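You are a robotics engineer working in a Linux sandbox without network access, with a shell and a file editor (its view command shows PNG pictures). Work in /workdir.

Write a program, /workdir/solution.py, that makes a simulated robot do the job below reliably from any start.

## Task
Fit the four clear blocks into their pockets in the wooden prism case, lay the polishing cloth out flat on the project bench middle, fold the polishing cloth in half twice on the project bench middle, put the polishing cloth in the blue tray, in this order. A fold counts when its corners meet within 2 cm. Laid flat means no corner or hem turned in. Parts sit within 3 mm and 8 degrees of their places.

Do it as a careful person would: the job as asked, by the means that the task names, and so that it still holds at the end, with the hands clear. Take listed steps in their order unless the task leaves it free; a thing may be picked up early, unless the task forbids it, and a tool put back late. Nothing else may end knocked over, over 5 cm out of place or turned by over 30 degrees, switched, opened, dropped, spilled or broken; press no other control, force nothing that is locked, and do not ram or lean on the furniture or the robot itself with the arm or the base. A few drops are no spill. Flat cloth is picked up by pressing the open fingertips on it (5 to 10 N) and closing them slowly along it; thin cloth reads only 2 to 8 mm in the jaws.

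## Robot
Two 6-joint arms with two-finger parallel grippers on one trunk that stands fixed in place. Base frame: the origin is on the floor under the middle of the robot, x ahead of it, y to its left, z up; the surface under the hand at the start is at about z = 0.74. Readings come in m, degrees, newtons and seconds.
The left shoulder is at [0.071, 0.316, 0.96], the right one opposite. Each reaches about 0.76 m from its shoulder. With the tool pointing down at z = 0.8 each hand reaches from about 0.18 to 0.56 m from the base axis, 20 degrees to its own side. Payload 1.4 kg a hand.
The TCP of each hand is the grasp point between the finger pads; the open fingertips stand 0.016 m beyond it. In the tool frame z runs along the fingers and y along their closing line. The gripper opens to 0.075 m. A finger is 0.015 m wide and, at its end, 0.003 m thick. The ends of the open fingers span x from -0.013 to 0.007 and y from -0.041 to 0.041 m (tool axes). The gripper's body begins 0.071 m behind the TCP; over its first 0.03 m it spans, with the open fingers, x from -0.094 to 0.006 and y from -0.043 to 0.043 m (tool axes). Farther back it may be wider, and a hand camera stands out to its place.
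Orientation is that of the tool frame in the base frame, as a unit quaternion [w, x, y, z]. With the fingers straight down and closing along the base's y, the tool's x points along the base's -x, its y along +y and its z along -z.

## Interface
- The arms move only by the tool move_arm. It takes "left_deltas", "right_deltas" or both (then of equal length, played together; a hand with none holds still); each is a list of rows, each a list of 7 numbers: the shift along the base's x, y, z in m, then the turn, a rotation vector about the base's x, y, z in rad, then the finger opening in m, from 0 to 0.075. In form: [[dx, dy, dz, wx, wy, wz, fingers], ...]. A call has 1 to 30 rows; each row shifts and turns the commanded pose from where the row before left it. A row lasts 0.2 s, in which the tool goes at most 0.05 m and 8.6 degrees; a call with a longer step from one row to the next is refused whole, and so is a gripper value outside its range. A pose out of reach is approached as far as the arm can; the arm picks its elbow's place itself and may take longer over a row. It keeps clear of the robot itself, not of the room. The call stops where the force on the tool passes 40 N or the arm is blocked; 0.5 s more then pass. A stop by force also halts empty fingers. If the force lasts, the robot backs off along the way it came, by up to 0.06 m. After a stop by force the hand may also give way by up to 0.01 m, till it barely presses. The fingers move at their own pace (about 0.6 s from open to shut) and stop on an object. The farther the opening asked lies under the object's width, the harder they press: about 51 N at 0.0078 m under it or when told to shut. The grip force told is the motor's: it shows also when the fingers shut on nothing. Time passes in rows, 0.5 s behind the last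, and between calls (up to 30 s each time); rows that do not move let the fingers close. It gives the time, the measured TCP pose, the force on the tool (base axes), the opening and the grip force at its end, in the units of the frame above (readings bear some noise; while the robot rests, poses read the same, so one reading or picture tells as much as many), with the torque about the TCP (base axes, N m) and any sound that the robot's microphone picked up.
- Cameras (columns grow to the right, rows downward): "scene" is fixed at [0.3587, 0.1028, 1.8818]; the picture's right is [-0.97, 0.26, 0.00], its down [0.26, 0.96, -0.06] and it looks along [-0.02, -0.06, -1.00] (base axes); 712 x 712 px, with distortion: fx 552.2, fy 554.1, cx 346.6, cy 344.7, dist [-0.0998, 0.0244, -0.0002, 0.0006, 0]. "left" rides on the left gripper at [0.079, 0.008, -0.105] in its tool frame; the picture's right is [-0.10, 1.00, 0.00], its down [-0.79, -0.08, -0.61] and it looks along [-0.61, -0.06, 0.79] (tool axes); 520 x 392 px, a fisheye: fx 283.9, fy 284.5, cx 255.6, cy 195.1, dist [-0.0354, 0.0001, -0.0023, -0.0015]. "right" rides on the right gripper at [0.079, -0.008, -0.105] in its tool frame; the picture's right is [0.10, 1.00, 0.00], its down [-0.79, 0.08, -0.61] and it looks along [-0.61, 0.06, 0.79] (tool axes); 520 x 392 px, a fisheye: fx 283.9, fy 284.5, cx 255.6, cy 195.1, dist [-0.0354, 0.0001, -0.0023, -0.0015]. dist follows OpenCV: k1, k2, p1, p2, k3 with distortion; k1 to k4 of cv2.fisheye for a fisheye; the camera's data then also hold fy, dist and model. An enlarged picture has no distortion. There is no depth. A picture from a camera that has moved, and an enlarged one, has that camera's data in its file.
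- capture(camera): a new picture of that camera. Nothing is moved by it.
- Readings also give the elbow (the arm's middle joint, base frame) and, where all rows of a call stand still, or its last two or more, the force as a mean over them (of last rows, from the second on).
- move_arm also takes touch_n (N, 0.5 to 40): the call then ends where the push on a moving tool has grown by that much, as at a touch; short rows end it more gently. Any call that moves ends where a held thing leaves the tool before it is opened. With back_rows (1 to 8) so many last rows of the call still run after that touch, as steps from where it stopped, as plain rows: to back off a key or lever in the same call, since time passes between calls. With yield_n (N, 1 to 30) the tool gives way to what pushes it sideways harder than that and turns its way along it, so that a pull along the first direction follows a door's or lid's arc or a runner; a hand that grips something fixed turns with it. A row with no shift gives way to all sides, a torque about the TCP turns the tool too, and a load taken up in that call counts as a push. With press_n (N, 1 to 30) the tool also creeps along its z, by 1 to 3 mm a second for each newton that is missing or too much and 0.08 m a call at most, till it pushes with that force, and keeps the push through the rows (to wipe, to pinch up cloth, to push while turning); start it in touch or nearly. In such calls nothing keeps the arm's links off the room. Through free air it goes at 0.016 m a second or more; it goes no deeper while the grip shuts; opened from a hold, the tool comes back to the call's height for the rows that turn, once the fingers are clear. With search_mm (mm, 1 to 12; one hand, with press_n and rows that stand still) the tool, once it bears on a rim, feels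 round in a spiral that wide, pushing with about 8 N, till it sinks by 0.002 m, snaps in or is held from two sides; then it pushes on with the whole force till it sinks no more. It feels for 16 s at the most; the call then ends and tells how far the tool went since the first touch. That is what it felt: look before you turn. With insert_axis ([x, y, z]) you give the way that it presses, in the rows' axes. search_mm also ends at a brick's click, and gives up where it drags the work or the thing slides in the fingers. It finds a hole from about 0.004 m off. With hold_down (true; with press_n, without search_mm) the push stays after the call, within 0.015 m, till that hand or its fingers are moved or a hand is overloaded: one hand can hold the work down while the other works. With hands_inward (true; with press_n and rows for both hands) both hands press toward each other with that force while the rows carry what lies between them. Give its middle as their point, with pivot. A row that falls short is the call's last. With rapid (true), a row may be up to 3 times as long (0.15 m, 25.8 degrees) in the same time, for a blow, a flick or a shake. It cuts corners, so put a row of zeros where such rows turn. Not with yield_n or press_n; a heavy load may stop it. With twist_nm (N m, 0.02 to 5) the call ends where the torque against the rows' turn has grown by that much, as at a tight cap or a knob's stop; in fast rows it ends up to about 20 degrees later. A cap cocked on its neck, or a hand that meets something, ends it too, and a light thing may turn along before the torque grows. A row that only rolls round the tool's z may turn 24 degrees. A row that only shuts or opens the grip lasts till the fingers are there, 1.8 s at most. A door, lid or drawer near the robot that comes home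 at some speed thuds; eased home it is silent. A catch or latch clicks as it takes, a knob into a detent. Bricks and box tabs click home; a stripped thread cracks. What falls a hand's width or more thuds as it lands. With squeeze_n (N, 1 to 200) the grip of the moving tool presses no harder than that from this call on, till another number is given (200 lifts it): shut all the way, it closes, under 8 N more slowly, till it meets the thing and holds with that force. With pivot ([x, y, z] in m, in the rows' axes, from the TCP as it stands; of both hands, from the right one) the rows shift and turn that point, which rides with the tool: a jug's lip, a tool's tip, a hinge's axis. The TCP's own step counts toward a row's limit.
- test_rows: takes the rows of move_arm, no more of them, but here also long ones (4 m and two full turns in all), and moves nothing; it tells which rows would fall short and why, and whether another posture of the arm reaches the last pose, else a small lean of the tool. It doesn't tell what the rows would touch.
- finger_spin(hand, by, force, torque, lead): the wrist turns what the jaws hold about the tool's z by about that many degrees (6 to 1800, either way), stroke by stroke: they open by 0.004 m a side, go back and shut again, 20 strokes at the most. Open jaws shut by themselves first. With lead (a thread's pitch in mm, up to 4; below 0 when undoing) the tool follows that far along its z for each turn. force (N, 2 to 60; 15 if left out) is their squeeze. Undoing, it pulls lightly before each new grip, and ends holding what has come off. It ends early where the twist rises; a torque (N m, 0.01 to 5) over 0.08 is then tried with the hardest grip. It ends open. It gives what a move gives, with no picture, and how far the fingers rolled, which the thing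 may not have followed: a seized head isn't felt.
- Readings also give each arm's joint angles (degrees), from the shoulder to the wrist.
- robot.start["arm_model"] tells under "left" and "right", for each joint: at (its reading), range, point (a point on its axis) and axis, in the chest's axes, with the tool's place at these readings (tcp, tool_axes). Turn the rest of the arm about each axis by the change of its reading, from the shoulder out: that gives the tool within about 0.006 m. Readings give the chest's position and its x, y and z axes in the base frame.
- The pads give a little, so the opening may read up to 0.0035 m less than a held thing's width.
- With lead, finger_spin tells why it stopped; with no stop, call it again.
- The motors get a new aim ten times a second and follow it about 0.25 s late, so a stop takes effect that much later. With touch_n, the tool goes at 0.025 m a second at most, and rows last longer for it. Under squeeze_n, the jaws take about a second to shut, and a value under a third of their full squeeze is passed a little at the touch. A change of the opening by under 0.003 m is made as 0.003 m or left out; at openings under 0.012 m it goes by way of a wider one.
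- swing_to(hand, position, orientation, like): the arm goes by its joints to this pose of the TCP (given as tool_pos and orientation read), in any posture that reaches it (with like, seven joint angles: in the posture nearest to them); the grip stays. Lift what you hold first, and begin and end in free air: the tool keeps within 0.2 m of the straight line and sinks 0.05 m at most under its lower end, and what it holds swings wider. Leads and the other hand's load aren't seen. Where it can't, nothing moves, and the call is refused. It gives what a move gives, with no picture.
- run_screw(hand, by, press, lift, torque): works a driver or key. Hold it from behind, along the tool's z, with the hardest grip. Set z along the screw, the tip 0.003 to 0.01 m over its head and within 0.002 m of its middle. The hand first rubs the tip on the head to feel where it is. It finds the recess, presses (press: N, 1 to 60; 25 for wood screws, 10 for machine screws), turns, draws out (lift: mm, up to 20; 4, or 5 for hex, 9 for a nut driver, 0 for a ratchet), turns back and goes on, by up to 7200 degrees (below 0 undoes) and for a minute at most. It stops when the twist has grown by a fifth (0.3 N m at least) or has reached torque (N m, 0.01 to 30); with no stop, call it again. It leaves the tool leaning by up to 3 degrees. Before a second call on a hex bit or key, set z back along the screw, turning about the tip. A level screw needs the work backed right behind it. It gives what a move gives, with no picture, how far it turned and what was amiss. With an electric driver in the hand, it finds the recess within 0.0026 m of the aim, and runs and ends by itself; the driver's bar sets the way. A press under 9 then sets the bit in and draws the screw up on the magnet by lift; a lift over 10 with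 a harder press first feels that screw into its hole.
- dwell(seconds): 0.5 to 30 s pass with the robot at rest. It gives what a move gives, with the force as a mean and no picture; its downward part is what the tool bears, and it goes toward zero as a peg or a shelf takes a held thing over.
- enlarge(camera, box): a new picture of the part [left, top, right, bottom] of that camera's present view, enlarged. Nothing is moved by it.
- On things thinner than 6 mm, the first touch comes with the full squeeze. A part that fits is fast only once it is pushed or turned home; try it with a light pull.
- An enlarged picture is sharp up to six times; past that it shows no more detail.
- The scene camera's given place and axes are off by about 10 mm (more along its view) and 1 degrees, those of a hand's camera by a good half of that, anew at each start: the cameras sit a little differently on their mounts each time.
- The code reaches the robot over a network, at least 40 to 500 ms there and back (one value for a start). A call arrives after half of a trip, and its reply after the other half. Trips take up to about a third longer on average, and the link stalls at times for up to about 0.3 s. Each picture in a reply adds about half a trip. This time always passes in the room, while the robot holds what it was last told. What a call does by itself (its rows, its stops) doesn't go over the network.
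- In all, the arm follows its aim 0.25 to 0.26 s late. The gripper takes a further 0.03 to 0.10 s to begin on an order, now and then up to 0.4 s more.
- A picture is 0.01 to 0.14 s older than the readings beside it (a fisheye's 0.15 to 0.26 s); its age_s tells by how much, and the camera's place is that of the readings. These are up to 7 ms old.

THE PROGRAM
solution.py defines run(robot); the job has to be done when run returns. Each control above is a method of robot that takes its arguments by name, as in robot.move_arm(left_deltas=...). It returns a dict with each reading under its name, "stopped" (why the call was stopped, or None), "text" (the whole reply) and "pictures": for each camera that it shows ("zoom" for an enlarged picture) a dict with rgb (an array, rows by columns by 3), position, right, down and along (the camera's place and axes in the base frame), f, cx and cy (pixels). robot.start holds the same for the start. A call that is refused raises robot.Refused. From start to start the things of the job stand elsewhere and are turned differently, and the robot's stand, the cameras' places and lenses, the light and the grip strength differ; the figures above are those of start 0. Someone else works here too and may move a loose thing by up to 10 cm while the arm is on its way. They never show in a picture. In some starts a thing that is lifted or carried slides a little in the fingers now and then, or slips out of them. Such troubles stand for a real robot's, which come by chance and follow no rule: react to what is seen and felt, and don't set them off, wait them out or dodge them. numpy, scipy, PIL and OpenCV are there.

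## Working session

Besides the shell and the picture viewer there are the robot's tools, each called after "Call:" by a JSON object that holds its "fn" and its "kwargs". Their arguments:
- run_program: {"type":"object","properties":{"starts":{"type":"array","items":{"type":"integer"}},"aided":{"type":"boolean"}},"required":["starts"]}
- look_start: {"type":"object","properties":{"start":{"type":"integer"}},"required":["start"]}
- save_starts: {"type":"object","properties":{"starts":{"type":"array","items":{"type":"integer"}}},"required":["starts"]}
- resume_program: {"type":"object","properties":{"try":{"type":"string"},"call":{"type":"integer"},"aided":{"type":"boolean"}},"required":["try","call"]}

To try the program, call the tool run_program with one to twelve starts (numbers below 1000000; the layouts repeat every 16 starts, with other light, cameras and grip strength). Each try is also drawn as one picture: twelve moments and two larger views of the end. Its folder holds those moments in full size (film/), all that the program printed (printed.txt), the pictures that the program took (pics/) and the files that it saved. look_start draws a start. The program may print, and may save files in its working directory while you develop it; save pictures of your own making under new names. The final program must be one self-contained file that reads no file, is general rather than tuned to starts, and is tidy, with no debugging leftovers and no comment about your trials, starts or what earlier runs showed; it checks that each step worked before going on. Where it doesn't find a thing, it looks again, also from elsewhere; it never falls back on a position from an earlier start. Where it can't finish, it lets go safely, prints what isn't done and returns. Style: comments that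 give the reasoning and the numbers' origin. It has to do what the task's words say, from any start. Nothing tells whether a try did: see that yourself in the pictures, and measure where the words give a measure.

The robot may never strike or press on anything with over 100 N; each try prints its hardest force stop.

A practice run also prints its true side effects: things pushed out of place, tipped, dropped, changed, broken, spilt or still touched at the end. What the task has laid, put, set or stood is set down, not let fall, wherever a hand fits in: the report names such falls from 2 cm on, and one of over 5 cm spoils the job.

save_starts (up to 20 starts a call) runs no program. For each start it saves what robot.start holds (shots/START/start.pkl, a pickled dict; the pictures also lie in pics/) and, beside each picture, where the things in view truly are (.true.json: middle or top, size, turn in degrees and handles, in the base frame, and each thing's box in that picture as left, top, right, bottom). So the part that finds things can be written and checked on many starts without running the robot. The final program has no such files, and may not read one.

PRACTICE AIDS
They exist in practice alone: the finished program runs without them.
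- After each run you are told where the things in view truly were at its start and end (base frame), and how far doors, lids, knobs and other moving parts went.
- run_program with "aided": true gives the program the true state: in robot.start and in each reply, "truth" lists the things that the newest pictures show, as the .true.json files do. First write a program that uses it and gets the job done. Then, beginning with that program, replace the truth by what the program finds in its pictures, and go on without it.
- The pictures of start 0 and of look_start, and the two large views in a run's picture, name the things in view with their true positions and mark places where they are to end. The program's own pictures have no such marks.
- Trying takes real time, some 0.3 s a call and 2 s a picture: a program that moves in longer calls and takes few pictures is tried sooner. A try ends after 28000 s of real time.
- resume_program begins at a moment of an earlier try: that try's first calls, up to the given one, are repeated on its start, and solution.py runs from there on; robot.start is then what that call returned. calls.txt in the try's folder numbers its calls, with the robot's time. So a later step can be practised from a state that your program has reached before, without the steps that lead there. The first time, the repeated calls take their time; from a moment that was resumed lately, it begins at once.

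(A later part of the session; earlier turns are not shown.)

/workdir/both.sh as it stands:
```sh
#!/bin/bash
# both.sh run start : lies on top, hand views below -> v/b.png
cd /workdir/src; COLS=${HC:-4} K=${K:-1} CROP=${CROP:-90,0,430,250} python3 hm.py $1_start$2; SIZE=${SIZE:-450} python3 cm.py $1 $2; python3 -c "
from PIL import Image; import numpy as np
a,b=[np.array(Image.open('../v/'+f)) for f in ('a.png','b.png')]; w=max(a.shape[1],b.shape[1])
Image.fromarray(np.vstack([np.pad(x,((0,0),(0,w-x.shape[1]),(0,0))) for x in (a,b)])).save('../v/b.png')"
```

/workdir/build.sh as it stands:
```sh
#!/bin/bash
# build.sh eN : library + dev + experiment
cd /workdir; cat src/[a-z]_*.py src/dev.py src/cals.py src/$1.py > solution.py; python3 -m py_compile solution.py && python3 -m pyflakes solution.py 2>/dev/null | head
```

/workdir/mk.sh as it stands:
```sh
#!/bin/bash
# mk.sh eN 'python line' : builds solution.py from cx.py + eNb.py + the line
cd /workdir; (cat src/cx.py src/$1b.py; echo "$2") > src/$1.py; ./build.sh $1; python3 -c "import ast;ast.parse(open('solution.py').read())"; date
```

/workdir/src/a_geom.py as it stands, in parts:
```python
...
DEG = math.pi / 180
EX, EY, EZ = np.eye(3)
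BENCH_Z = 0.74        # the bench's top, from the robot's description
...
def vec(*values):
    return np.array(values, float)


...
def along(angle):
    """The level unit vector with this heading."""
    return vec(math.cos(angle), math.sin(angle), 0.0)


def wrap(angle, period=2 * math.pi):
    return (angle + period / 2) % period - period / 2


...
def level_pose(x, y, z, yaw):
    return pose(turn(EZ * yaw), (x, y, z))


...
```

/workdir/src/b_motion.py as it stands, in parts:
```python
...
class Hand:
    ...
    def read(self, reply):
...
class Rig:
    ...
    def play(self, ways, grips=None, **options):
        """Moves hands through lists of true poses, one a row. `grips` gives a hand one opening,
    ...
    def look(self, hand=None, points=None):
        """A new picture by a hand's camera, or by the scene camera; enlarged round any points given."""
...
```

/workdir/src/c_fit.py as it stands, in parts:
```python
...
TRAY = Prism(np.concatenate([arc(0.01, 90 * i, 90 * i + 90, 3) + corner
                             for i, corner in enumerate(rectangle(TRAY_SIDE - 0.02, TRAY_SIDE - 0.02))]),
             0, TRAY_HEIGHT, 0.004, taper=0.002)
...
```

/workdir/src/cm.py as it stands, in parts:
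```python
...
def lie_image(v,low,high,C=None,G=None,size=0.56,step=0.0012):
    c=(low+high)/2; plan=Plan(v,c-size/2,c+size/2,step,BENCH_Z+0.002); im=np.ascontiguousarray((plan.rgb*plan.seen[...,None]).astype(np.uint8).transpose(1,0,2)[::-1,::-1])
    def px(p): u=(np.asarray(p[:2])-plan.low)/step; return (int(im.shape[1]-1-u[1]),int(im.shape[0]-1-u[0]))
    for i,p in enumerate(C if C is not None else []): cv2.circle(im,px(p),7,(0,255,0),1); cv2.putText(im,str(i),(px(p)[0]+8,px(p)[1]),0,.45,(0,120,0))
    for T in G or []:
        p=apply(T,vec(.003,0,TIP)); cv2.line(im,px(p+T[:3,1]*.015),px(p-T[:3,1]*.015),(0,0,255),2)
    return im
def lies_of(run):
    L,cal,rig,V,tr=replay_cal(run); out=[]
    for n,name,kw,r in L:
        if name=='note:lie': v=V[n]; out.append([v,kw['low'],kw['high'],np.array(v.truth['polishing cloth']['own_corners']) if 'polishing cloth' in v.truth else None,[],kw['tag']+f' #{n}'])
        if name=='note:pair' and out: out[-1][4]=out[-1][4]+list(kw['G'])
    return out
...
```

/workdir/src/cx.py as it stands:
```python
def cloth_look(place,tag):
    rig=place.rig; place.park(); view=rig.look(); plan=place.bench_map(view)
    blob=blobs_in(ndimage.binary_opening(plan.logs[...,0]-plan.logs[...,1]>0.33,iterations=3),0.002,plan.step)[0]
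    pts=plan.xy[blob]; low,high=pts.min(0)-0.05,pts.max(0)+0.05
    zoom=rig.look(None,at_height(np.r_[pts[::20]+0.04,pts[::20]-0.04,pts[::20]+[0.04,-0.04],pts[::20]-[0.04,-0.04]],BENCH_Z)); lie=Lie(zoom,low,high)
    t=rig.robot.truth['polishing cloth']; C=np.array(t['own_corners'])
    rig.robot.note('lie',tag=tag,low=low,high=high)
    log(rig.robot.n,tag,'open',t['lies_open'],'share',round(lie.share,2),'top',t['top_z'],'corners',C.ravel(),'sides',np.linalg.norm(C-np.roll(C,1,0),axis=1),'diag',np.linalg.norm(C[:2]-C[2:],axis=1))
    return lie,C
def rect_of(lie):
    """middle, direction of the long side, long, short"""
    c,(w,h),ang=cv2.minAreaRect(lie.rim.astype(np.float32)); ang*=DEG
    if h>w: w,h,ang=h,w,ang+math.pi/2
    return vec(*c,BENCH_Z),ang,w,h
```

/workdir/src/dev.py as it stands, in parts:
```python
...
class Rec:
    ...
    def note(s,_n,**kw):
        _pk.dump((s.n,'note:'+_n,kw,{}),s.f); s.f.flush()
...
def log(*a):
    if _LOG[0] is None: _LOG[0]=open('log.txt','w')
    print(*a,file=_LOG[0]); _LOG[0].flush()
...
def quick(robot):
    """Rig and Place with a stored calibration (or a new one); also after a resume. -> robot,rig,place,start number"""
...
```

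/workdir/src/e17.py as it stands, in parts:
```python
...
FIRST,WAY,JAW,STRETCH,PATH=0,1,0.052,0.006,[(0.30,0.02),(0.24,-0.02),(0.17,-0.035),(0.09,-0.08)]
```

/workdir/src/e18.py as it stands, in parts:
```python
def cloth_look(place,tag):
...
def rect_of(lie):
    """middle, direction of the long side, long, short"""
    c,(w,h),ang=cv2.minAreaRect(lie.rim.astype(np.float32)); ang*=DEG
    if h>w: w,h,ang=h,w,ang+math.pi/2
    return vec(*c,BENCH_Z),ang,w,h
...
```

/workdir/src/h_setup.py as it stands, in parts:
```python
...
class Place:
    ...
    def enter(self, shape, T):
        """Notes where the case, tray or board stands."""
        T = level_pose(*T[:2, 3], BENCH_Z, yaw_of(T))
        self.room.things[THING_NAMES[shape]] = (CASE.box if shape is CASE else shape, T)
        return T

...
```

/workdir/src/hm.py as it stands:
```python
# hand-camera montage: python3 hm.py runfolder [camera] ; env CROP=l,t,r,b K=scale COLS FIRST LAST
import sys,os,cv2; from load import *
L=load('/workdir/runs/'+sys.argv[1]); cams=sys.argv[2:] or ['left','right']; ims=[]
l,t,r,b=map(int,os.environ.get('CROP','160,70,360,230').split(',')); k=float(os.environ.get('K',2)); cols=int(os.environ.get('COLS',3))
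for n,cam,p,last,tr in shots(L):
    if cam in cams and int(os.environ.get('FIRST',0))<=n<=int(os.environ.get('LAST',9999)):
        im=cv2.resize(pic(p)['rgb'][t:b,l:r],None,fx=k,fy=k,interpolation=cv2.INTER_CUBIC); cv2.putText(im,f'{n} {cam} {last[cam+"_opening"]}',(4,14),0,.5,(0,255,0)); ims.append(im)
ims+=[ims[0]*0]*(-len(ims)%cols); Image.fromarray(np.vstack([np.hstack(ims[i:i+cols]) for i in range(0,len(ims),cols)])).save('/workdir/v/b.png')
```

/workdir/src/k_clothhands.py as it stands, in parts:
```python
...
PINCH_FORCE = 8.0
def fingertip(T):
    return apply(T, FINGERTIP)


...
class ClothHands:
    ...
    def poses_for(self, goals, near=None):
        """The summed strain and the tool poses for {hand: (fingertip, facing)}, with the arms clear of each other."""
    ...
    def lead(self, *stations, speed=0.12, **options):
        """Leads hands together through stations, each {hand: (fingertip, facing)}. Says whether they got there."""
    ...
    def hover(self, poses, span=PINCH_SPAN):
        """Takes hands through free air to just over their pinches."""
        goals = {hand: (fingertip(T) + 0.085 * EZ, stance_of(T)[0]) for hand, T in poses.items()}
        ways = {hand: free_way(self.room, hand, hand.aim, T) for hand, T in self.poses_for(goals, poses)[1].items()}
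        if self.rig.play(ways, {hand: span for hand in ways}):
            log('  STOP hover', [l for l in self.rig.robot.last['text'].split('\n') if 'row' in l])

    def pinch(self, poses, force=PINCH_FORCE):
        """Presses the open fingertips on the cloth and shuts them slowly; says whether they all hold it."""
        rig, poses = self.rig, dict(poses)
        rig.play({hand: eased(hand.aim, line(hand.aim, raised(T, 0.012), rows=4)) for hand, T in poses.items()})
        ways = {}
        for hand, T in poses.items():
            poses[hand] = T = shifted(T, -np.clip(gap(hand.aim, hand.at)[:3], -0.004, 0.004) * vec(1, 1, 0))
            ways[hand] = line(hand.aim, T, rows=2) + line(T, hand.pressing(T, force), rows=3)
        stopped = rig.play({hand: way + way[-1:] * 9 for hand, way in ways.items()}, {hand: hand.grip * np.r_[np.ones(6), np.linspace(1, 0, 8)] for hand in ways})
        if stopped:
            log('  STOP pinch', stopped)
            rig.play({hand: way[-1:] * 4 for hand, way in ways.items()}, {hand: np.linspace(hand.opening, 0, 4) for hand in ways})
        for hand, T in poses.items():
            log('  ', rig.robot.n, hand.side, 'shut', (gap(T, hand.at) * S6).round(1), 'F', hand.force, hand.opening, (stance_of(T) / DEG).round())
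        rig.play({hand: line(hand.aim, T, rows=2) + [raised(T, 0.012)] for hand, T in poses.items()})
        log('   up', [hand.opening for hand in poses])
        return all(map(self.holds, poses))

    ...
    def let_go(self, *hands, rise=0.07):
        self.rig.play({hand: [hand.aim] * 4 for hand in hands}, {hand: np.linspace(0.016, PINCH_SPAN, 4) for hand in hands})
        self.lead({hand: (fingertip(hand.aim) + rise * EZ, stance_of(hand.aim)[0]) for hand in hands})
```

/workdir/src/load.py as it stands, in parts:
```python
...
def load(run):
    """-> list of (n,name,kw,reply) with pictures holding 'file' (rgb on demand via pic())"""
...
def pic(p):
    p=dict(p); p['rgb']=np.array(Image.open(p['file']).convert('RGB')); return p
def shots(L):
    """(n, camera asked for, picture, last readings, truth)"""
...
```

View /workdir/v/b.png

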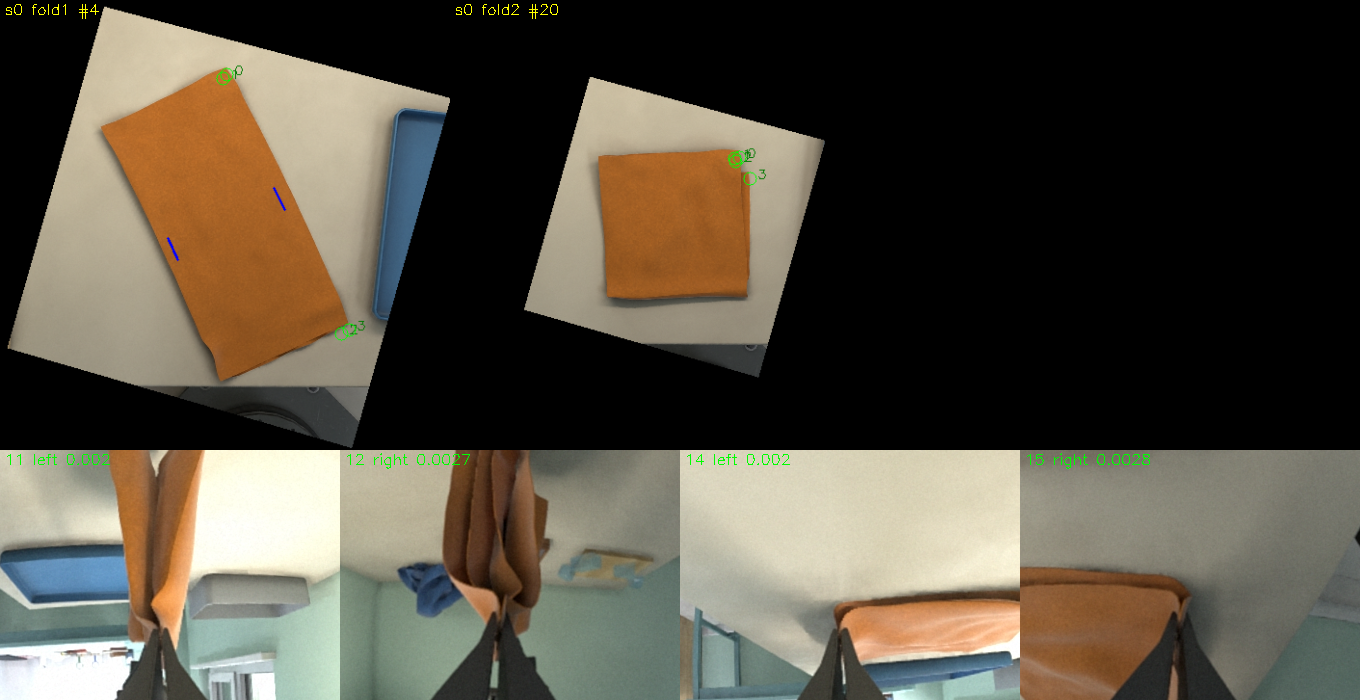

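```bash
cd /workdir; python3 - <<'E'
s=open('src/k_clothhands.py').read()
s=s.replace("def pinch(self, poses, force=PINCH_FORCE):","def pinch(self, poses, force=PINCH_FORCE, shut=0.0):")
s=s.replace("{hand: hand.grip * np.r_[np.ones(6), np.linspace(1, 0, 8)] for hand in ways})","{hand: shut + (hand.grip - shut) * np.r_[np.ones(6), np.linspace(1, 0, 8)] for hand in ways})")
s=s.replace("np.linspace(hand.opening, 0, 4)","np.linspace(hand.opening, shut, 4)")
s=s.replace("hand.force, hand.opening, (stance_of","hand.force, hand.opening, rig.robot.last[hand.side + '_grasp_force'], (stance_of")
open('src/k_clothhands.py','w').write(s)
E
cat > src/e19b.py <<'E'
def line_station(ch,mid,ang,span,facings):
    return {h:(mid+along(ang)*h.sign*span/2,ang+f) for h,f in facings.items()}
def tr(rig,tag,hand=None):
    rig.look(hand or rig.right); C=np.array(rig.robot.truth['polishing cloth']['own_corners']); l=rig.robot.last
    log('   ',rig.robot.n,tag,'op',[h.opening for h in rig.hands],'C',C.ravel(),'0-1',((C[0]-C[1])*1e3).round(),'3-2',((C[3]-C[2])*1e3).round())
def middle_fold(place,ch,c,ang,width,length,to,to_ang,way,jaw,margin=0.010,shut=0.0,force=9):
    rig=place.rig; L,R=rig.hands; span=width-2*margin; ch.facing_play=8*DEG
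    F={R:0.0,L:math.pi}; st,G=ch.poses_for(line_station(ch,c,ang,span,F)); rig.robot.note('pair',G=list(G.values()))
    ch.hover(G,jaw); ch.pinch(G,force,shut); log('grasp',[rig.robot.last[h.side+'_grasp_force'] for h in (L,R)]); tr(rig,'up'); rig.look(L)
    ch.facing_play=20*DEG; d=along(to_ang+way*math.pi/2); hang=length/2-jaw/2; end=to+d*(length/4-jaw/2+0.005)
    def S(p,z,a=to_ang): return line_station(ch,p+EZ*z,a,span,F)
    ch.lead(S(c,hang+0.03,ang)); log('grasp',[rig.robot.last[h.side+'_grasp_force'] for h in (L,R)]); tr(rig,'hang'); rig.look(L)
    ch.lead(S(end-d*(hang*1.25+0.06),hang+0.035),S(end-d*hang*1.25,hang-0.003),S(end-d*0.02,0.02),S(end,0.007),speed=0.12); tr(rig,'laid'); rig.look(L)
    ch.let_go(L,R)
def run(robot):
    robot,rig,place,s=quick(robot); L,R=rig.hands; room=place.room; ch=ClothHands(place)
    try:
        lie,C=cloth_look(place,'fold1'); c,ang,w,h=rect_of(lie); a=wrap(ang,math.pi)+math.pi/2; log('rect',c,a/DEG,w,h)
        middle_fold(place,ch,c,a,0.172,0.345,vec(0.40,0.07,BENCH_Z),90*DEG,1,JAW,0.014,SHUT)
        lie,C=cloth_look(place,'fold2')
    except Exception:
        import traceback; log(traceback.format_exc())
    log('end',robot.n,_tm.time()-robot.t0)
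E
./mk.sh e19 'JAW,SHUT=0.06,0.008'
```

```text
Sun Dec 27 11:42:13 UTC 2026
```

Call:
{"fn": "resume_program", "kwargs": {"try": "020_start0", "call": 104, "aided": true}}

```text
start 0: the program ran to its end; ended at 371 s after 27 calls; force stops 0; side effects: none; picture: runs/025_start0/film.png
truly, at the start (base frame, m): wooden prism case middle [0.608, 0.378, 0.75], turned 172.0 degrees; triangular prism middle [0.346, 0.395, 0.765], turned -70.0 degrees; half-round block middle [0.266, 0.523, 0.754], turned -86.0 degrees; oblong block middle [0.436, 0.367, 0.765], turned -126.0 degrees; round block middle [0.458, 0.475, 0.759], turned -96.0 degrees; polishing cloth middle [0.446, 0.063, 0.764], its own corners [[0.435, 0.18, 0.741], [0.477, 0.101, 0.741], [0.435, -0.082, 0.741], [0.411, 0.116, 0.776]], 17% lying open; cloth tray top [0.451, -0.242, 0.744], turned -96.0 degrees; prism board middle [0.369, 0.438, 0.746], turned -90.0 degrees; blue tray middle [0.451, -0.242, 0.752], turned -96.0 degrees
truly, at the end (base frame, m): wooden prism case middle [0.608, 0.378, 0.75], turned 172.0 degrees; triangular prism middle [0.346, 0.395, 0.765], turned -70.0 degrees; half-round block middle [0.266, 0.523, 0.754], turned -86.0 degrees; oblong block middle [0.436, 0.367, 0.765], turned -126.0 degrees; round block middle [0.458, 0.475, 0.759], turned -96.0 degrees; polishing cloth middle [0.413, 0.095, 0.748], its own corners [[0.494, -0.022, 0.741], [0.55, 0.133, 0.744], [0.459, 0.099, 0.741], [0.454, -0.019, 0.741]], 34% lying open; project bench middle top [0.49, 0.108, 0.74], turned -90.0 degrees; cloth tray top [0.451, -0.242, 0.744], turned -96.0 degrees; prism board middle [0.369, 0.438, 0.746], turned -90.0 degrees
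```

```bash
cd /workdir; cat runs/025_start0/log.txt; HC=6 CROP=150,0,370,250 ./both.sh 025 0
```

```text
4 fold1 open 0.5 share 0.52 top 0.756 corners [ 0.647  0.081  0.741  0.642  0.085  0.741  0.324 -0.062  0.741  0.329 -0.072  0.743] sides [0.3529 0.0064 0.3503 0.0114] diag [0.3532 0.3502]
rect [0.4611 0.0816 0.74  ] 115.27345657348633 0.35645249485969543 0.17930546402931213
  STOP pinch stopped in row 14 (left hand): the held thing left the tool; the commanded pose is now the measured one
   9 right shut [-1.  -0.2  2.  -0.6  0.  -0.1] F [ 0.36  0.75 11.55] 0.009 8.7 [115.  28.]
   9 left shut [-3.3  1.9 -2.4  1.   0.5 -0. ] F [-0.52  0.12 11.99] 0.0065 0.4 [-65.  37.]
   up [0.0078, 0.0064]
grasp [0.3, 0.0]
    11 up op [0.0064, 0.0078] C [ 0.626  0.081  0.741  0.622  0.084  0.741  0.347 -0.055  0.741  0.358 -0.063  0.741] 0-1 [ 4. -3.  0.] 3-2 [11. -8.  0.]
grasp [0.3, 0.2]
    14 hang op [0.0064, 0.0079] C [0.526 0.014 0.749 0.499 0.066 0.746 0.419 0.037 0.741 0.482 0.002 0.761] 0-1 [ 27. -52.   3.] 3-2 [ 63. -35.  20.]
    17 laid op [0.0064, 0.0079] C [ 0.495 -0.02   0.741  0.549  0.132  0.744  0.459  0.099  0.741  0.454 -0.018  0.741] 0-1 [ -54. -152.   -3.] 3-2 [  -5. -117.    0.]
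23 fold2 open 0.34 share 0.35 top 0.77 corners [ 0.494 -0.022  0.741  0.55   0.133  0.744  0.459  0.099  0.741  0.454 -0.019  0.741] sides [0.0401 0.1648 0.0972 0.1181] diag [0.126  0.1798]
end 23 172.1068937778473
```

View /workdir/v/b.png

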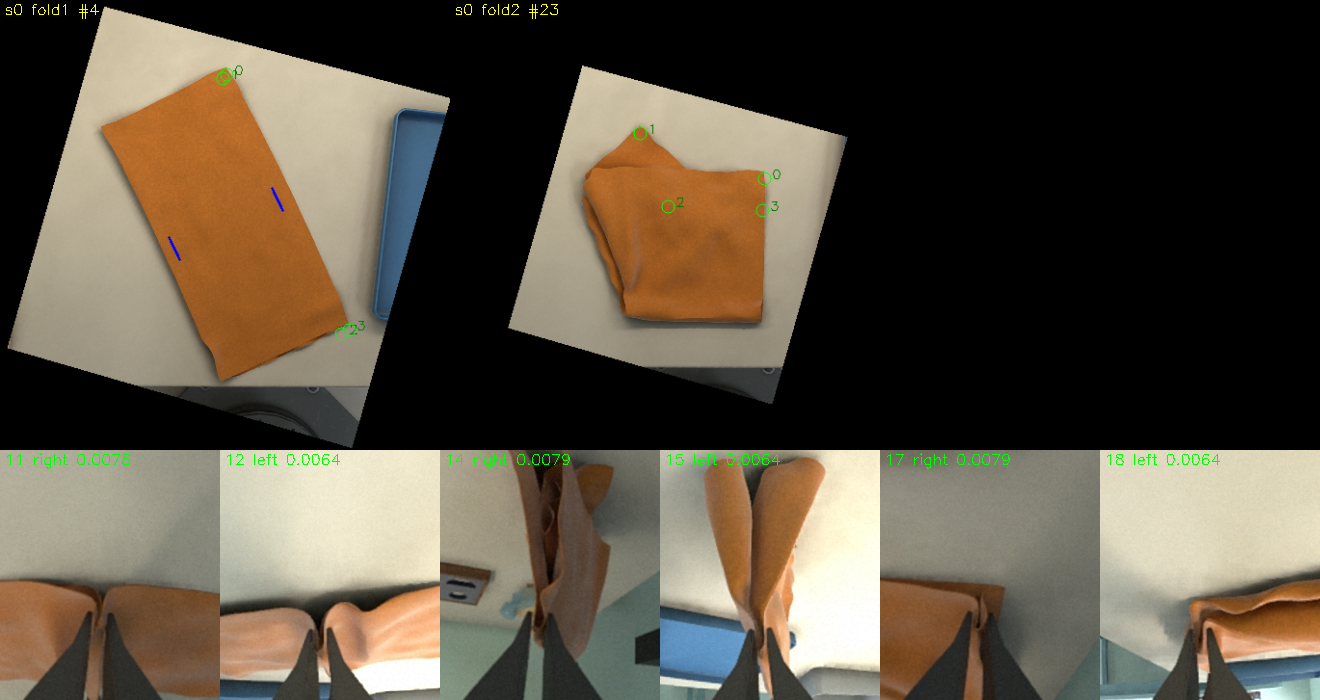

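```bash
cd /workdir; python3 - <<'E'
s=open('src/e19b.py').read()
s=s.replace("middle_fold(place,ch,c,a,0.172,0.345,vec(0.40,0.07,BENCH_Z),90*DEG,1,JAW,0.014,SHUT)","middle_fold(place,ch,c+along(a)*(MR-ML)/2,a,0.178,0.345,vec(0.40,0.07,BENCH_Z),90*DEG,1,JAW,(MR+ML)/2,SHUT,FORCE)")
open('src/e19b.py','w').write(s)
E
./mk.sh e19 'JAW,SHUT,MR,ML,FORCE=0.056,0.0,0.032,0.014,9'
```

```text
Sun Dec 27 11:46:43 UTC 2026
```

Call:
{"fn": "resume_program", "kwargs": {"try": "020_start0", "call": 104, "aided": true}}

```text
start 0: the program ran to its end; ended at 365 s after 26 calls; force stops 0; side effects: none; picture: runs/026_start0/film.png
truly, at the start (base frame, m): wooden prism case middle [0.608, 0.378, 0.75], turned 172.0 degrees; triangular prism middle [0.346, 0.395, 0.765], turned -70.0 degrees; half-round block middle [0.266, 0.523, 0.754], turned -86.0 degrees; oblong block middle [0.436, 0.367, 0.765], turned -126.0 degrees; round block middle [0.458, 0.475, 0.759], turned -96.0 degrees; polishing cloth middle [0.446, 0.063, 0.764], its own corners [[0.435, 0.18, 0.741], [0.477, 0.101, 0.741], [0.435, -0.082, 0.741], [0.411, 0.116, 0.776]], 17% lying open; cloth tray top [0.451, -0.242, 0.744], turned -96.0 degrees; prism board middle [0.369, 0.438, 0.746], turned -90.0 degrees; blue tray middle [0.451, -0.242, 0.752], turned -96.0 degrees
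truly, at the end (base frame, m): wooden prism case middle [0.608, 0.378, 0.75], turned 172.0 degrees; triangular prism middle [0.346, 0.395, 0.765], turned -70.0 degrees; half-round block middle [0.266, 0.523, 0.754], turned -86.0 degrees; oblong block middle [0.436, 0.367, 0.765], turned -126.0 degrees; round block middle [0.458, 0.475, 0.759], turned -96.0 degrees; polishing cloth middle [0.398, 0.06, 0.744], its own corners [[0.495, -0.023, 0.741], [0.494, -0.016, 0.741], [0.486, -0.004, 0.741], [0.465, -0.023, 0.741]], 27% lying open; project bench middle top [0.49, 0.108, 0.74], turned -90.0 degrees; cloth tray top [0.451, -0.242, 0.744], turned -96.0 degrees; prism board middle [0.369, 0.438, 0.746], turned -90.0 degrees
```

```bash
cd /workdir; cat runs/026_start0/log.txt; HC=6 CROP=150,0,370,250 ./both.sh 026 0
```

```text
4 fold1 open 0.5 share 0.52 top 0.756 corners [ 0.647  0.081  0.741  0.642  0.085  0.741  0.324 -0.062  0.741  0.329 -0.072  0.743] sides [0.3529 0.0064 0.3503 0.0114] diag [0.3532 0.3502]
rect [0.4611 0.0816 0.74  ] 115.27345657348633 0.35645249485969543 0.17930546402931213
   8 right shut [-1.1  0.9  1.5 -0.4  0.  -0.3] F [ 0.42 -0.11 12.18] 0.0028 9.9 [115.  30.]
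   8 left shut [-3.3  1.7 -2.4  0.6  0.9  0.5] F [-1.13  0.85 12.66] 0.0024 15.3 [-65.  37.]
   up [0.0028, 0.0024]
grasp [15.0, 9.5]
    10 up op [0.0024, 0.0028] C [ 0.626  0.081  0.741  0.621  0.084  0.741  0.344 -0.052  0.741  0.351 -0.06   0.741] 0-1 [ 5. -3.  0.] 3-2 [ 7. -8.  0.]
grasp [15.2, 10.3]
    13 hang op [0.0024, 0.0028] C [0.498 0.017 0.744 0.488 0.024 0.742 0.478 0.03  0.744 0.475 0.001 0.765] 0-1 [10. -7.  2.] 3-2 [ -3. -29.  21.]
    16 laid op [0.0024, 0.0029] C [ 0.495 -0.023  0.741  0.494 -0.016  0.741  0.486 -0.004  0.741  0.465 -0.023  0.741] 0-1 [ 1. -7.  0.] 3-2 [-21. -19.   0.]
22 fold2 open 0.27 share 0.27 top 0.757 corners [ 0.495 -0.023  0.741  0.494 -0.016  0.741  0.486 -0.004  0.741  0.465 -0.023  0.741] sides [0.03   0.0071 0.0144 0.0283] diag [0.021  0.0298]
end 22 205.0851480960846
```

View /workdir/v/b.png

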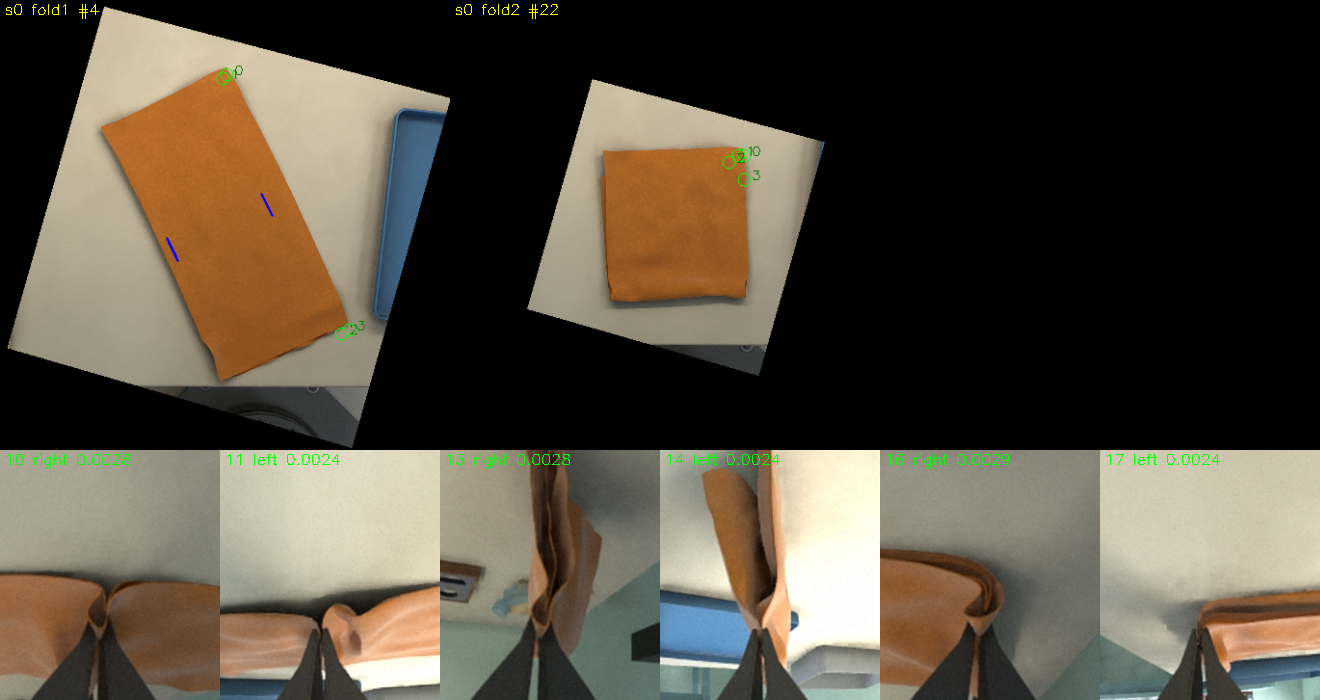

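```bash
cd /workdir/src; cat > t36.py <<'E'
from cm import *
o=lies_of('/workdir/runs/026_start0')
ims=[lie_image(*a[:3],None,None,0.46,0.0006) for a in o]
im=np.hstack(ims).astype(float); g=cv2.GaussianBlur(im,(0,0),12); im=np.clip(im+2.0*(im-g),0,255).astype(np.uint8)
Image.fromarray(im).save('/workdir/v/a.png')
E
python3 t36.py; cat ../runs/020_start0/log.txt
```

```text
4 flat open 0.94 share 0.99 top 0.756 corners [ 0.643  0.253  0.741  0.307  0.273  0.746  0.291 -0.068  0.754  0.627 -0.08   0.741] sides [0.3334 0.3366 0.3415 0.3365] diag [0.4766 0.4765]
strain [(np.float64(0.7), 0), (np.float64(16.3), 3.141592653589793)]
   7 right shut [-1.4  1.1  2.1 -0.1 -0.1  0.2] F [ 0.15  0.78 11.7 ] 0.0062 [87. 10.]
   7 left shut [-3.9 -0.5 -1.4  0.3  0.9  0.1] F [ 0.11  0.49 11.6 ] 0.005 [87. 10.]
   up [0.0018, 0.0018]
hang 0.0017 0.0018
21 fold1 open 0.5 share 0.52 top 0.756 corners [ 0.647  0.081  0.741  0.642  0.085  0.741  0.324 -0.062  0.741  0.329 -0.072  0.743] sides [0.3529 0.0064 0.3503 0.0114] diag [0.3532 0.3502]
rect [0.4611 0.0816 0.74  ] 115.27345657348633 0.35645249485969543 0.17930546402931213
strain [(np.float64(5.8), 0), (np.float64(1.2), 3.141592653589793)]
   25 right shut [-0.7  0.6  2.  -0.5 -0.2 -0.1] F [-0.65 -0.79 12.02] 0.0034 [115.  28.]
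   25 left shut [-2.6  1.4 -2.3  0.6  0.5  0.5] F [-0.86  1.   12.46] 0.0024 [-65.  35.]
   up [0.0034, 0.0023]
hang 0.0023 0.0033
37 fold2 open 0.26 share 0.27 top 0.769 corners [ 0.484 -0.008  0.746  0.496  0.004  0.746  0.491  0.005  0.744  0.469 -0.015  0.741] sides [0.0173 0.017  0.0055 0.0299] diag [0.0149 0.0334]
end 37 368.42837381362915
```

View /workdir/v/a.png

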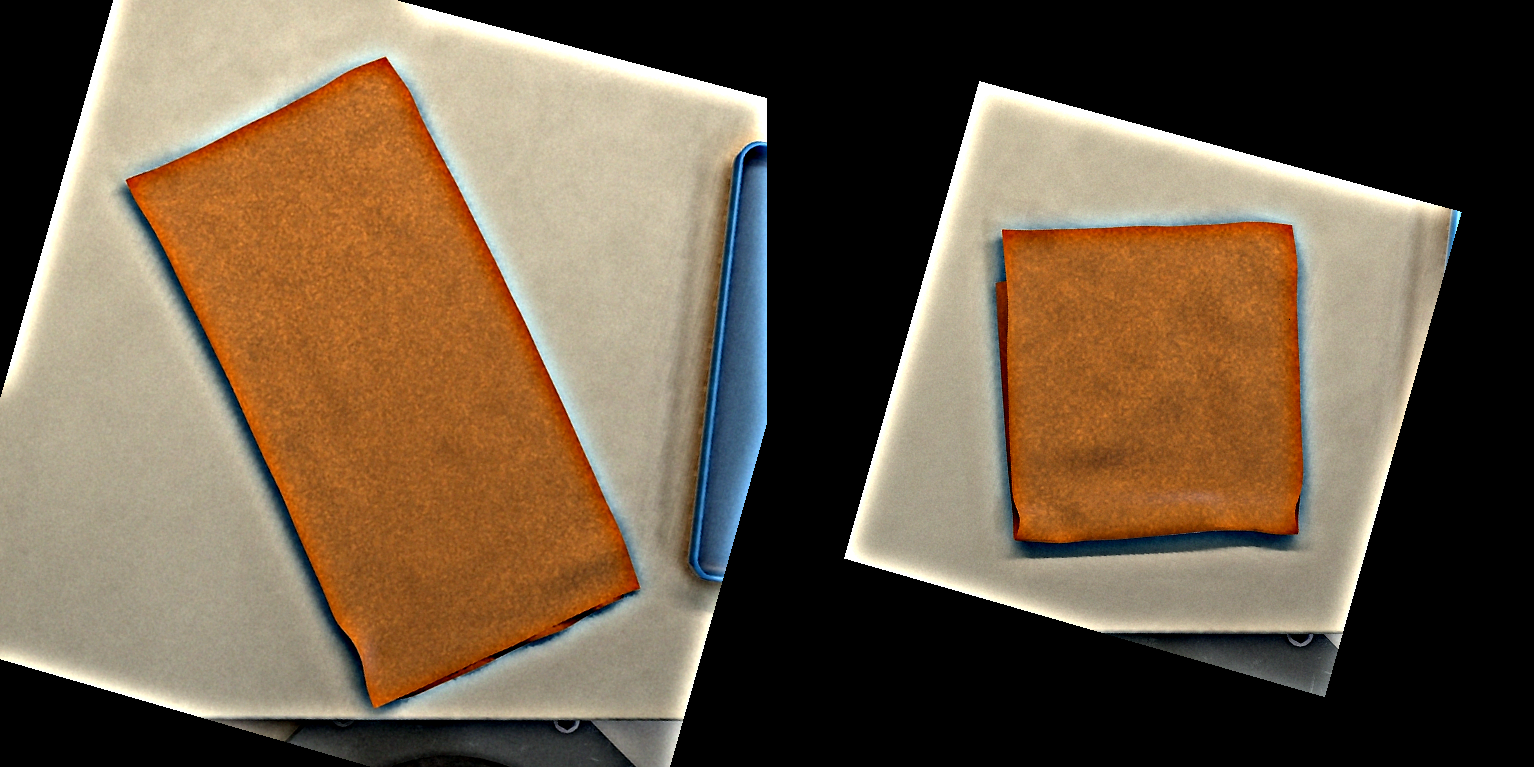

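```bash
cd /workdir; sed -i 's/vec(0.40,0.07,BENCH_Z),90\*DEG,1,JAW/vec(0.40,0.07,BENCH_Z),90*DEG,WAY,JAW/' src/e19b.py; ./mk.sh e19 'JAW,SHUT,MR,ML,FORCE,WAY=0.056,0.0,0.02,0.014,9,-1'
```

```text
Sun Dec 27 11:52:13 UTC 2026
```

Call:
{"fn": "resume_program", "kwargs": {"try": "020_start0", "call": 104, "aided": true}}

```text
start 0: the program ran to its end; ended at 376 s after 27 calls; force stops 0; side effects: none; picture: runs/027_start0/film.png
truly, at the start (base frame, m): wooden prism case middle [0.608, 0.378, 0.75], turned 172.0 degrees; triangular prism middle [0.346, 0.395, 0.765], turned -70.0 degrees; half-round block middle [0.266, 0.523, 0.754], turned -86.0 degrees; oblong block middle [0.436, 0.367, 0.765], turned -126.0 degrees; round block middle [0.458, 0.475, 0.759], turned -96.0 degrees; polishing cloth middle [0.446, 0.063, 0.764], its own corners [[0.435, 0.18, 0.741], [0.477, 0.101, 0.741], [0.435, -0.082, 0.741], [0.411, 0.116, 0.776]], 17% lying open; cloth tray top [0.451, -0.242, 0.744], turned -96.0 degrees; prism board middle [0.369, 0.438, 0.746], turned -90.0 degrees; blue tray middle [0.451, -0.242, 0.752], turned -96.0 degrees
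truly, at the end (base frame, m): wooden prism case middle [0.608, 0.378, 0.75], turned 172.0 degrees; triangular prism middle [0.346, 0.395, 0.765], turned -70.0 degrees; half-round block middle [0.266, 0.523, 0.754], turned -86.0 degrees; oblong block middle [0.436, 0.367, 0.765], turned -126.0 degrees; round block middle [0.458, 0.475, 0.759], turned -96.0 degrees; polishing cloth middle [0.369, 0.08, 0.747], its own corners [[0.307, -0.008, 0.741], [0.242, 0.103, 0.738], [0.247, 0.045, 0.745], [0.319, -0.013, 0.741]], 30% lying open; project bench middle top [0.49, 0.108, 0.74], turned -90.0 degrees; cloth tray top [0.451, -0.242, 0.744], turned -96.0 degrees; prism board middle [0.369, 0.438, 0.746], turned -90.0 degrees
```

```bash
cd /workdir; cat runs/027_start0/log.txt; HC=6 CROP=150,0,370,250 ./both.sh 027 0
```

```text
4 fold1 open 0.5 share 0.52 top 0.756 corners [ 0.647  0.081  0.741  0.642  0.085  0.741  0.324 -0.062  0.741  0.329 -0.072  0.743] sides [0.3529 0.0064 0.3503 0.0114] diag [0.3532 0.3502]
rect [0.4611 0.0816 0.74  ] 115.27345657348633 0.35645249485969543 0.17930546402931213
   8 right shut [-0.9  0.4  1.8 -0.4 -0.  -0.1] F [ 1.17  0.16 12.49] 0.0087 22.6 [115.  28.]
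   8 left shut [-1.9  2.7 -2.2  0.8  0.7  0.8] F [-0.63  0.94 12.34] 0.002 47.1 [-65.  37.]
   up [0.0079, 0.002]
grasp [47.0, 18.5]
    10 up op [0.002, 0.0079] C [ 0.626  0.085  0.741  0.622  0.088  0.741  0.342 -0.057  0.741  0.352 -0.063  0.741] 0-1 [ 4. -3.  0.] 3-2 [10. -6.  0.]
grasp [47.2, 16.4]
    13 hang op [0.002, 0.0074] C [0.512 0.026 0.752 0.503 0.097 0.742 0.426 0.026 0.741 0.478 0.028 0.764] 0-1 [  9. -71.  10.] 3-2 [52.  2. 23.]
    17 laid op [0.002, 0.0074] C [ 0.309 -0.008  0.741  0.243  0.103  0.739  0.25   0.045  0.746  0.32  -0.013  0.741] 0-1 [  66. -111.    2.] 3-2 [ 70. -58.  -5.]
23 fold2 open 0.3 share 0.3 top 0.771 corners [ 0.307 -0.008  0.741  0.242  0.103  0.738  0.247  0.045  0.745  0.319 -0.013  0.741] sides [0.013  0.1287 0.0586 0.0925] diag [0.0802 0.1393]
end 23 164.74757361412048
```

View /workdir/v/b.png

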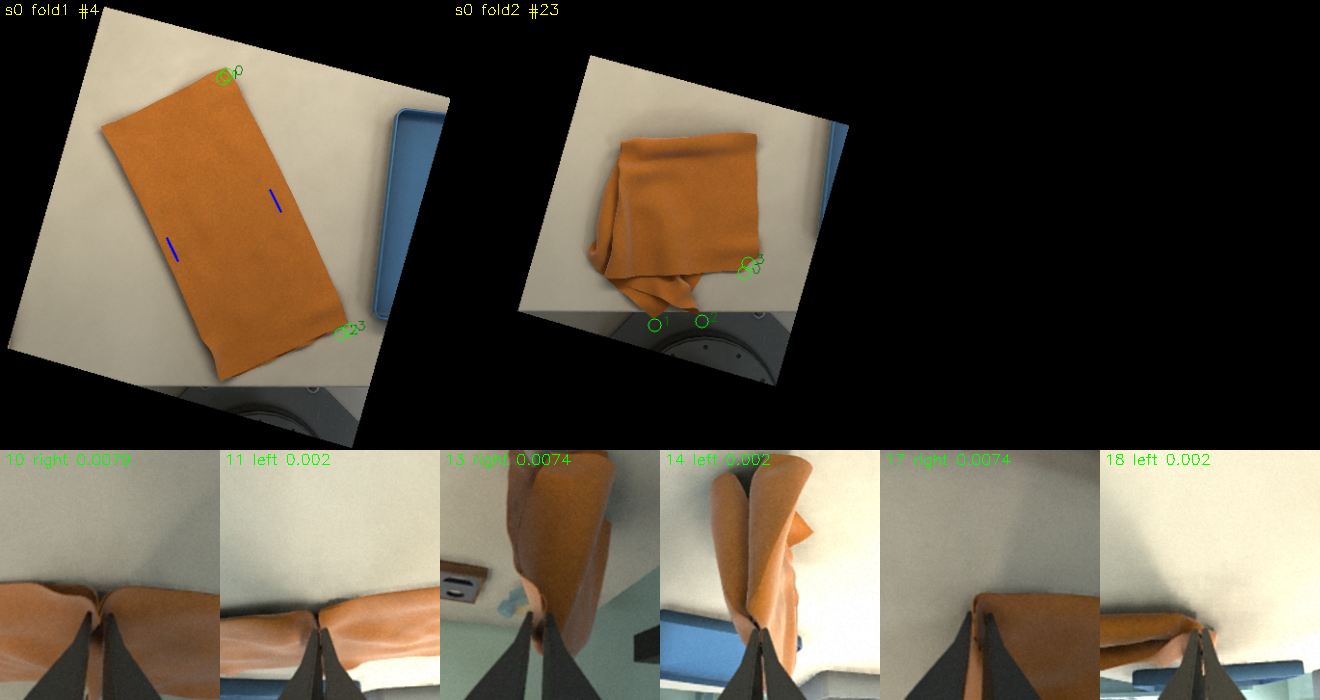

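```bash
cd /workdir; ls runs/026_start0 runs/026_start0/film runs/026_start0/pics; cd src; python3 - <<'E'
from load import *
import cv2
ims=[]
for run,ns in (('026',(13,14)),('022',(11,12)),('020',(28,29))):
    L=load(f'/workdir/runs/{run}_start0')
    for n,cam,p,last,tr in shots(L):
        if n in ns and cam in ('left','right'): ims.append(cv2.resize(pic(p)['rgb'][0:230,150:370],None,fx=2.2,fy=2.2,interpolation=cv2.INTER_CUBIC)); cv2.putText(ims[-1],f'{run} {cam}',(4,14),0,.5,(0,255,0))
ims+=[ims[0]*0]*(-len(ims)%3); Image.fromarray(np.vstack([np.hstack(ims[i:i+3]) for i in range(0,len(ims),3)])).save('/workdir/v/a.png')
E
```

```text
runs/026_start0:
calls.txt
film
film.png
log.pkl
log.txt
pics
printed.txt
solution.py

runs/026_start0/film:
00_313s.png
01_315s.png
02_315s.png
03_317s.png
04_317s.png
05_338s.png
06_338s.png
07_357s.png
08_357s.png
09_364s.png
10_364s.png
11_365s.png

runs/026_start0/pics:
137_zoom.json
137_zoom.png
139_scene.json
139_scene.png
140_left.json
140_left.png
141_right.json
141_right.png
144_scene.json
144_scene.png
145_zoom.json
145_zoom.png
152_right.json
152_right.png
153_left.json
153_left.png
155_right.json
155_right.png
156_left.json
156_left.png
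158_right.json
158_right.png
159_left.json
159_left.png
164_scene.json
164_scene.png
165_zoom.json
165_zoom.png
```

View /workdir/v/a.png

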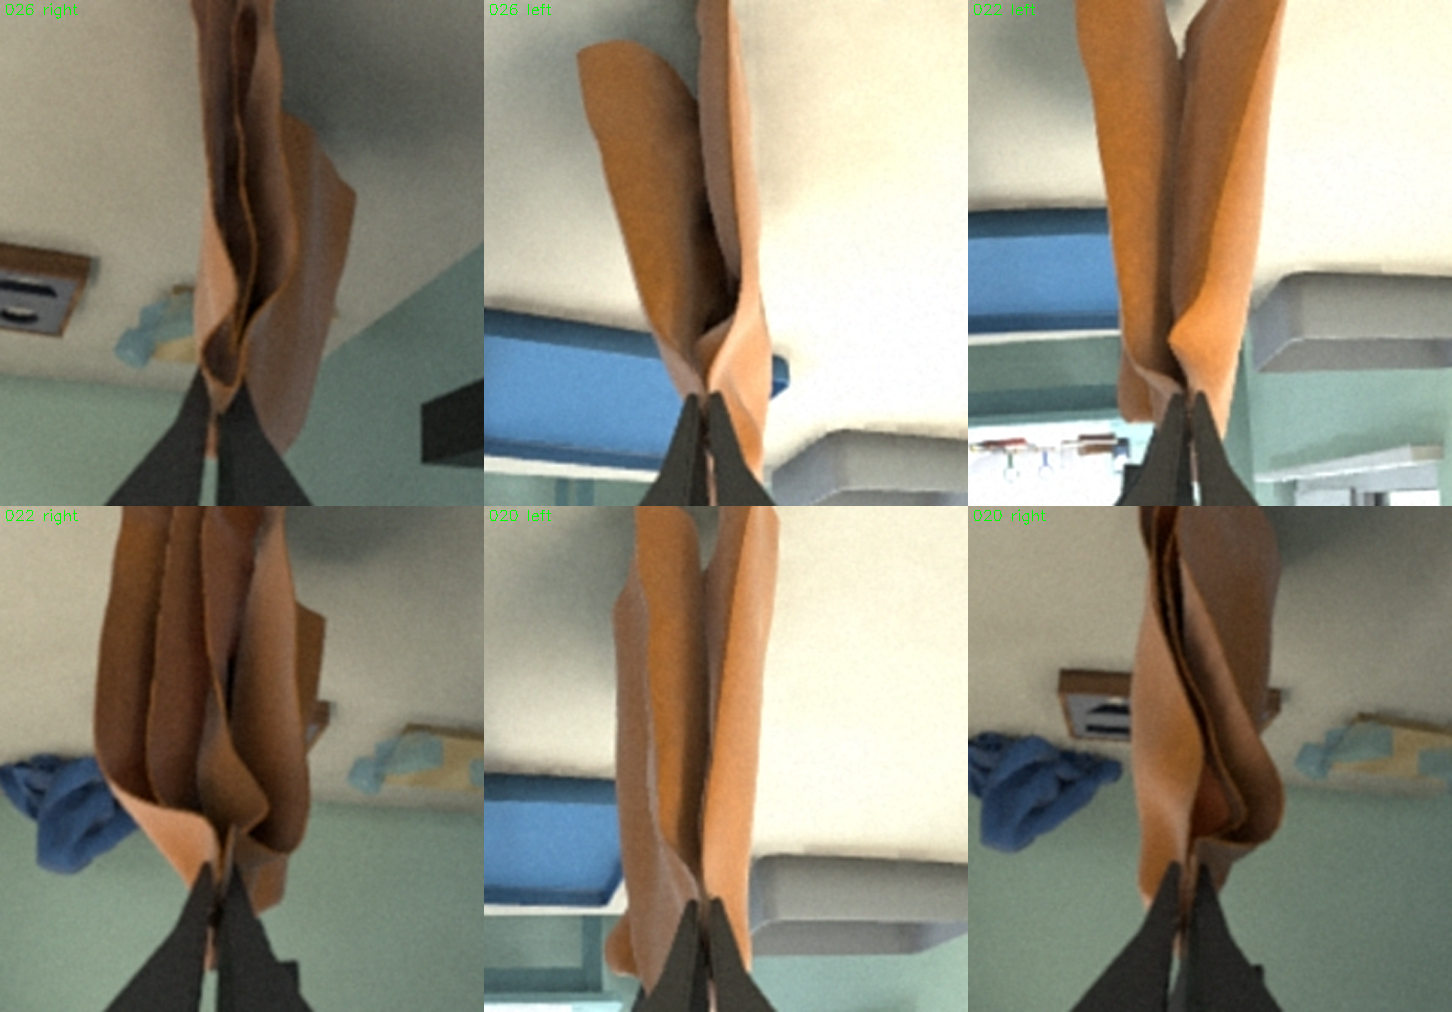

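```bash
cd /workdir
cat > src/e20b.py <<'E'
def tr(rig,tag,hand=None):
    rig.look(hand or rig.right); C=np.array(rig.robot.truth['polishing cloth']['own_corners']); l=rig.robot.last
    log('   ',rig.robot.n,tag,'op',[h.opening for h in rig.hands],'tip',fingertip(rig.right.at),'C',C.ravel(),'0-1',((C[0]-C[1])*1e3).round(),'3-2',((C[3]-C[2])*1e3).round())
def flip(place,ch,lie):
    rig=place.rig; L,R=rig.hands; c,ang,w,h=rect_of(lie); ang=wrap(ang,math.pi); u=along(ang); v=along(ang+math.pi/2); P={}
    for hand in (L,R):
        d=(-u+v*hand.sign)[:2]; P[hand]=vec(*lie.rim[np.argmax(lie.rim@d)],BENCH_Z)
    P[R]=P[R]+u*RU+v*RV; P[L]=P[L]+u*LU-v*LV; F={R:ang+RF*DEG,L:ang+LF*DEG}
    ch.facing_play=5*DEG
    st,G=ch.poses_for({hand:(P[hand],F[hand]) for hand in (L,R)}); log('strain',st,[P[hand] for hand in (L,R)]); rig.robot.note('pair',G=list(G.values()))
    ch.hover(G,JAW); ok=ch.pinch(G,8); tr(rig,'up'); rig.look(L); ch.facing_play=15*DEG
    if not ok: return
    def S(x,z,k=0): return {hand:(P[hand]+u*x+EZ*z-v*hand.sign*SLACK,F[hand]-hand.sign*k*YAW*DEG) for hand in (L,R)}
    ch.lead(S(0.015,0.05),S(D*0.25,D*0.36,0.3),S(D*0.5,D*0.42,0.6),speed=0.15); tr(rig,'top'); rig.look(L)
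    ch.lead(S(D*0.8,D*0.28,1),S(D,ZREL,1),speed=0.12); tr(rig,'end'); rig.look(L)
    rig.play({hand:[hand.aim]*2 for hand in (L,R)},{hand:0.04 for hand in (L,R)}); tr(rig,'open'); rig.look(L)
    ch.lead(S(D+0.02,ZREL+0.06,1)); tr(rig,'risen'); rig.look(L)
def run(robot):
    robot,rig,place,s=quick(robot); L,R=rig.hands; room=place.room; ch=ClothHands(place)
    try:
        place.enter(TRAY,level_pose(0.4591,-0.2401,0,-6.6*DEG))
        lie,C=cloth_look(place,'fold1'); flip(place,ch,lie)
        lie,C=cloth_look(place,'fold2')
    except Exception:
        import traceback; log(traceback.format_exc())
    log('end',robot.n,_tm.time()-robot.t0)
E
./mk.sh e20 'JAW,RU,RV,RF,LU,LV,LF,D,ZREL,YAW,SLACK=0.052,0.022,0.028,40,0.018,0.008,5,0.25,0.035,0,0.006'
```

```text
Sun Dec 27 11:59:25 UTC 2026
```

Call:
{"fn": "resume_program", "kwargs": {"try": "020_start0", "call": 104, "aided": true}}

```text
start 0: the program ran to its end; ended at 365 s after 30 calls; force stops 0; side effects: none; picture: runs/028_start0/film.png
truly, at the start (base frame, m): wooden prism case middle [0.608, 0.378, 0.75], turned 172.0 degrees; triangular prism middle [0.346, 0.395, 0.765], turned -70.0 degrees; half-round block middle [0.266, 0.523, 0.754], turned -86.0 degrees; oblong block middle [0.436, 0.367, 0.765], turned -126.0 degrees; round block middle [0.458, 0.475, 0.759], turned -96.0 degrees; polishing cloth middle [0.446, 0.063, 0.764], its own corners [[0.435, 0.18, 0.741], [0.477, 0.101, 0.741], [0.435, -0.082, 0.741], [0.411, 0.116, 0.776]], 17% lying open; cloth tray top [0.451, -0.242, 0.744], turned -96.0 degrees; prism board middle [0.369, 0.438, 0.746], turned -90.0 degrees; blue tray middle [0.451, -0.242, 0.752], turned -96.0 degrees
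truly, at the end (base frame, m): wooden prism case middle [0.608, 0.378, 0.75], turned 172.0 degrees; triangular prism middle [0.346, 0.395, 0.765], turned -70.0 degrees; half-round block middle [0.266, 0.523, 0.754], turned -86.0 degrees; oblong block middle [0.436, 0.367, 0.765], turned -126.0 degrees; round block middle [0.458, 0.475, 0.759], turned -96.0 degrees; polishing cloth middle [0.529, 0.125, 0.745], its own corners [[0.63, 0.062, 0.741], [0.628, 0.069, 0.741], [0.543, 0.043, 0.755], [0.55, 0.042, 0.751]], 24% lying open; project bench middle top [0.49, 0.108, 0.74], turned -90.0 degrees; cloth tray top [0.451, -0.242, 0.744], turned -96.0 degrees; prism board middle [0.369, 0.438, 0.746], turned -90.0 degrees
```

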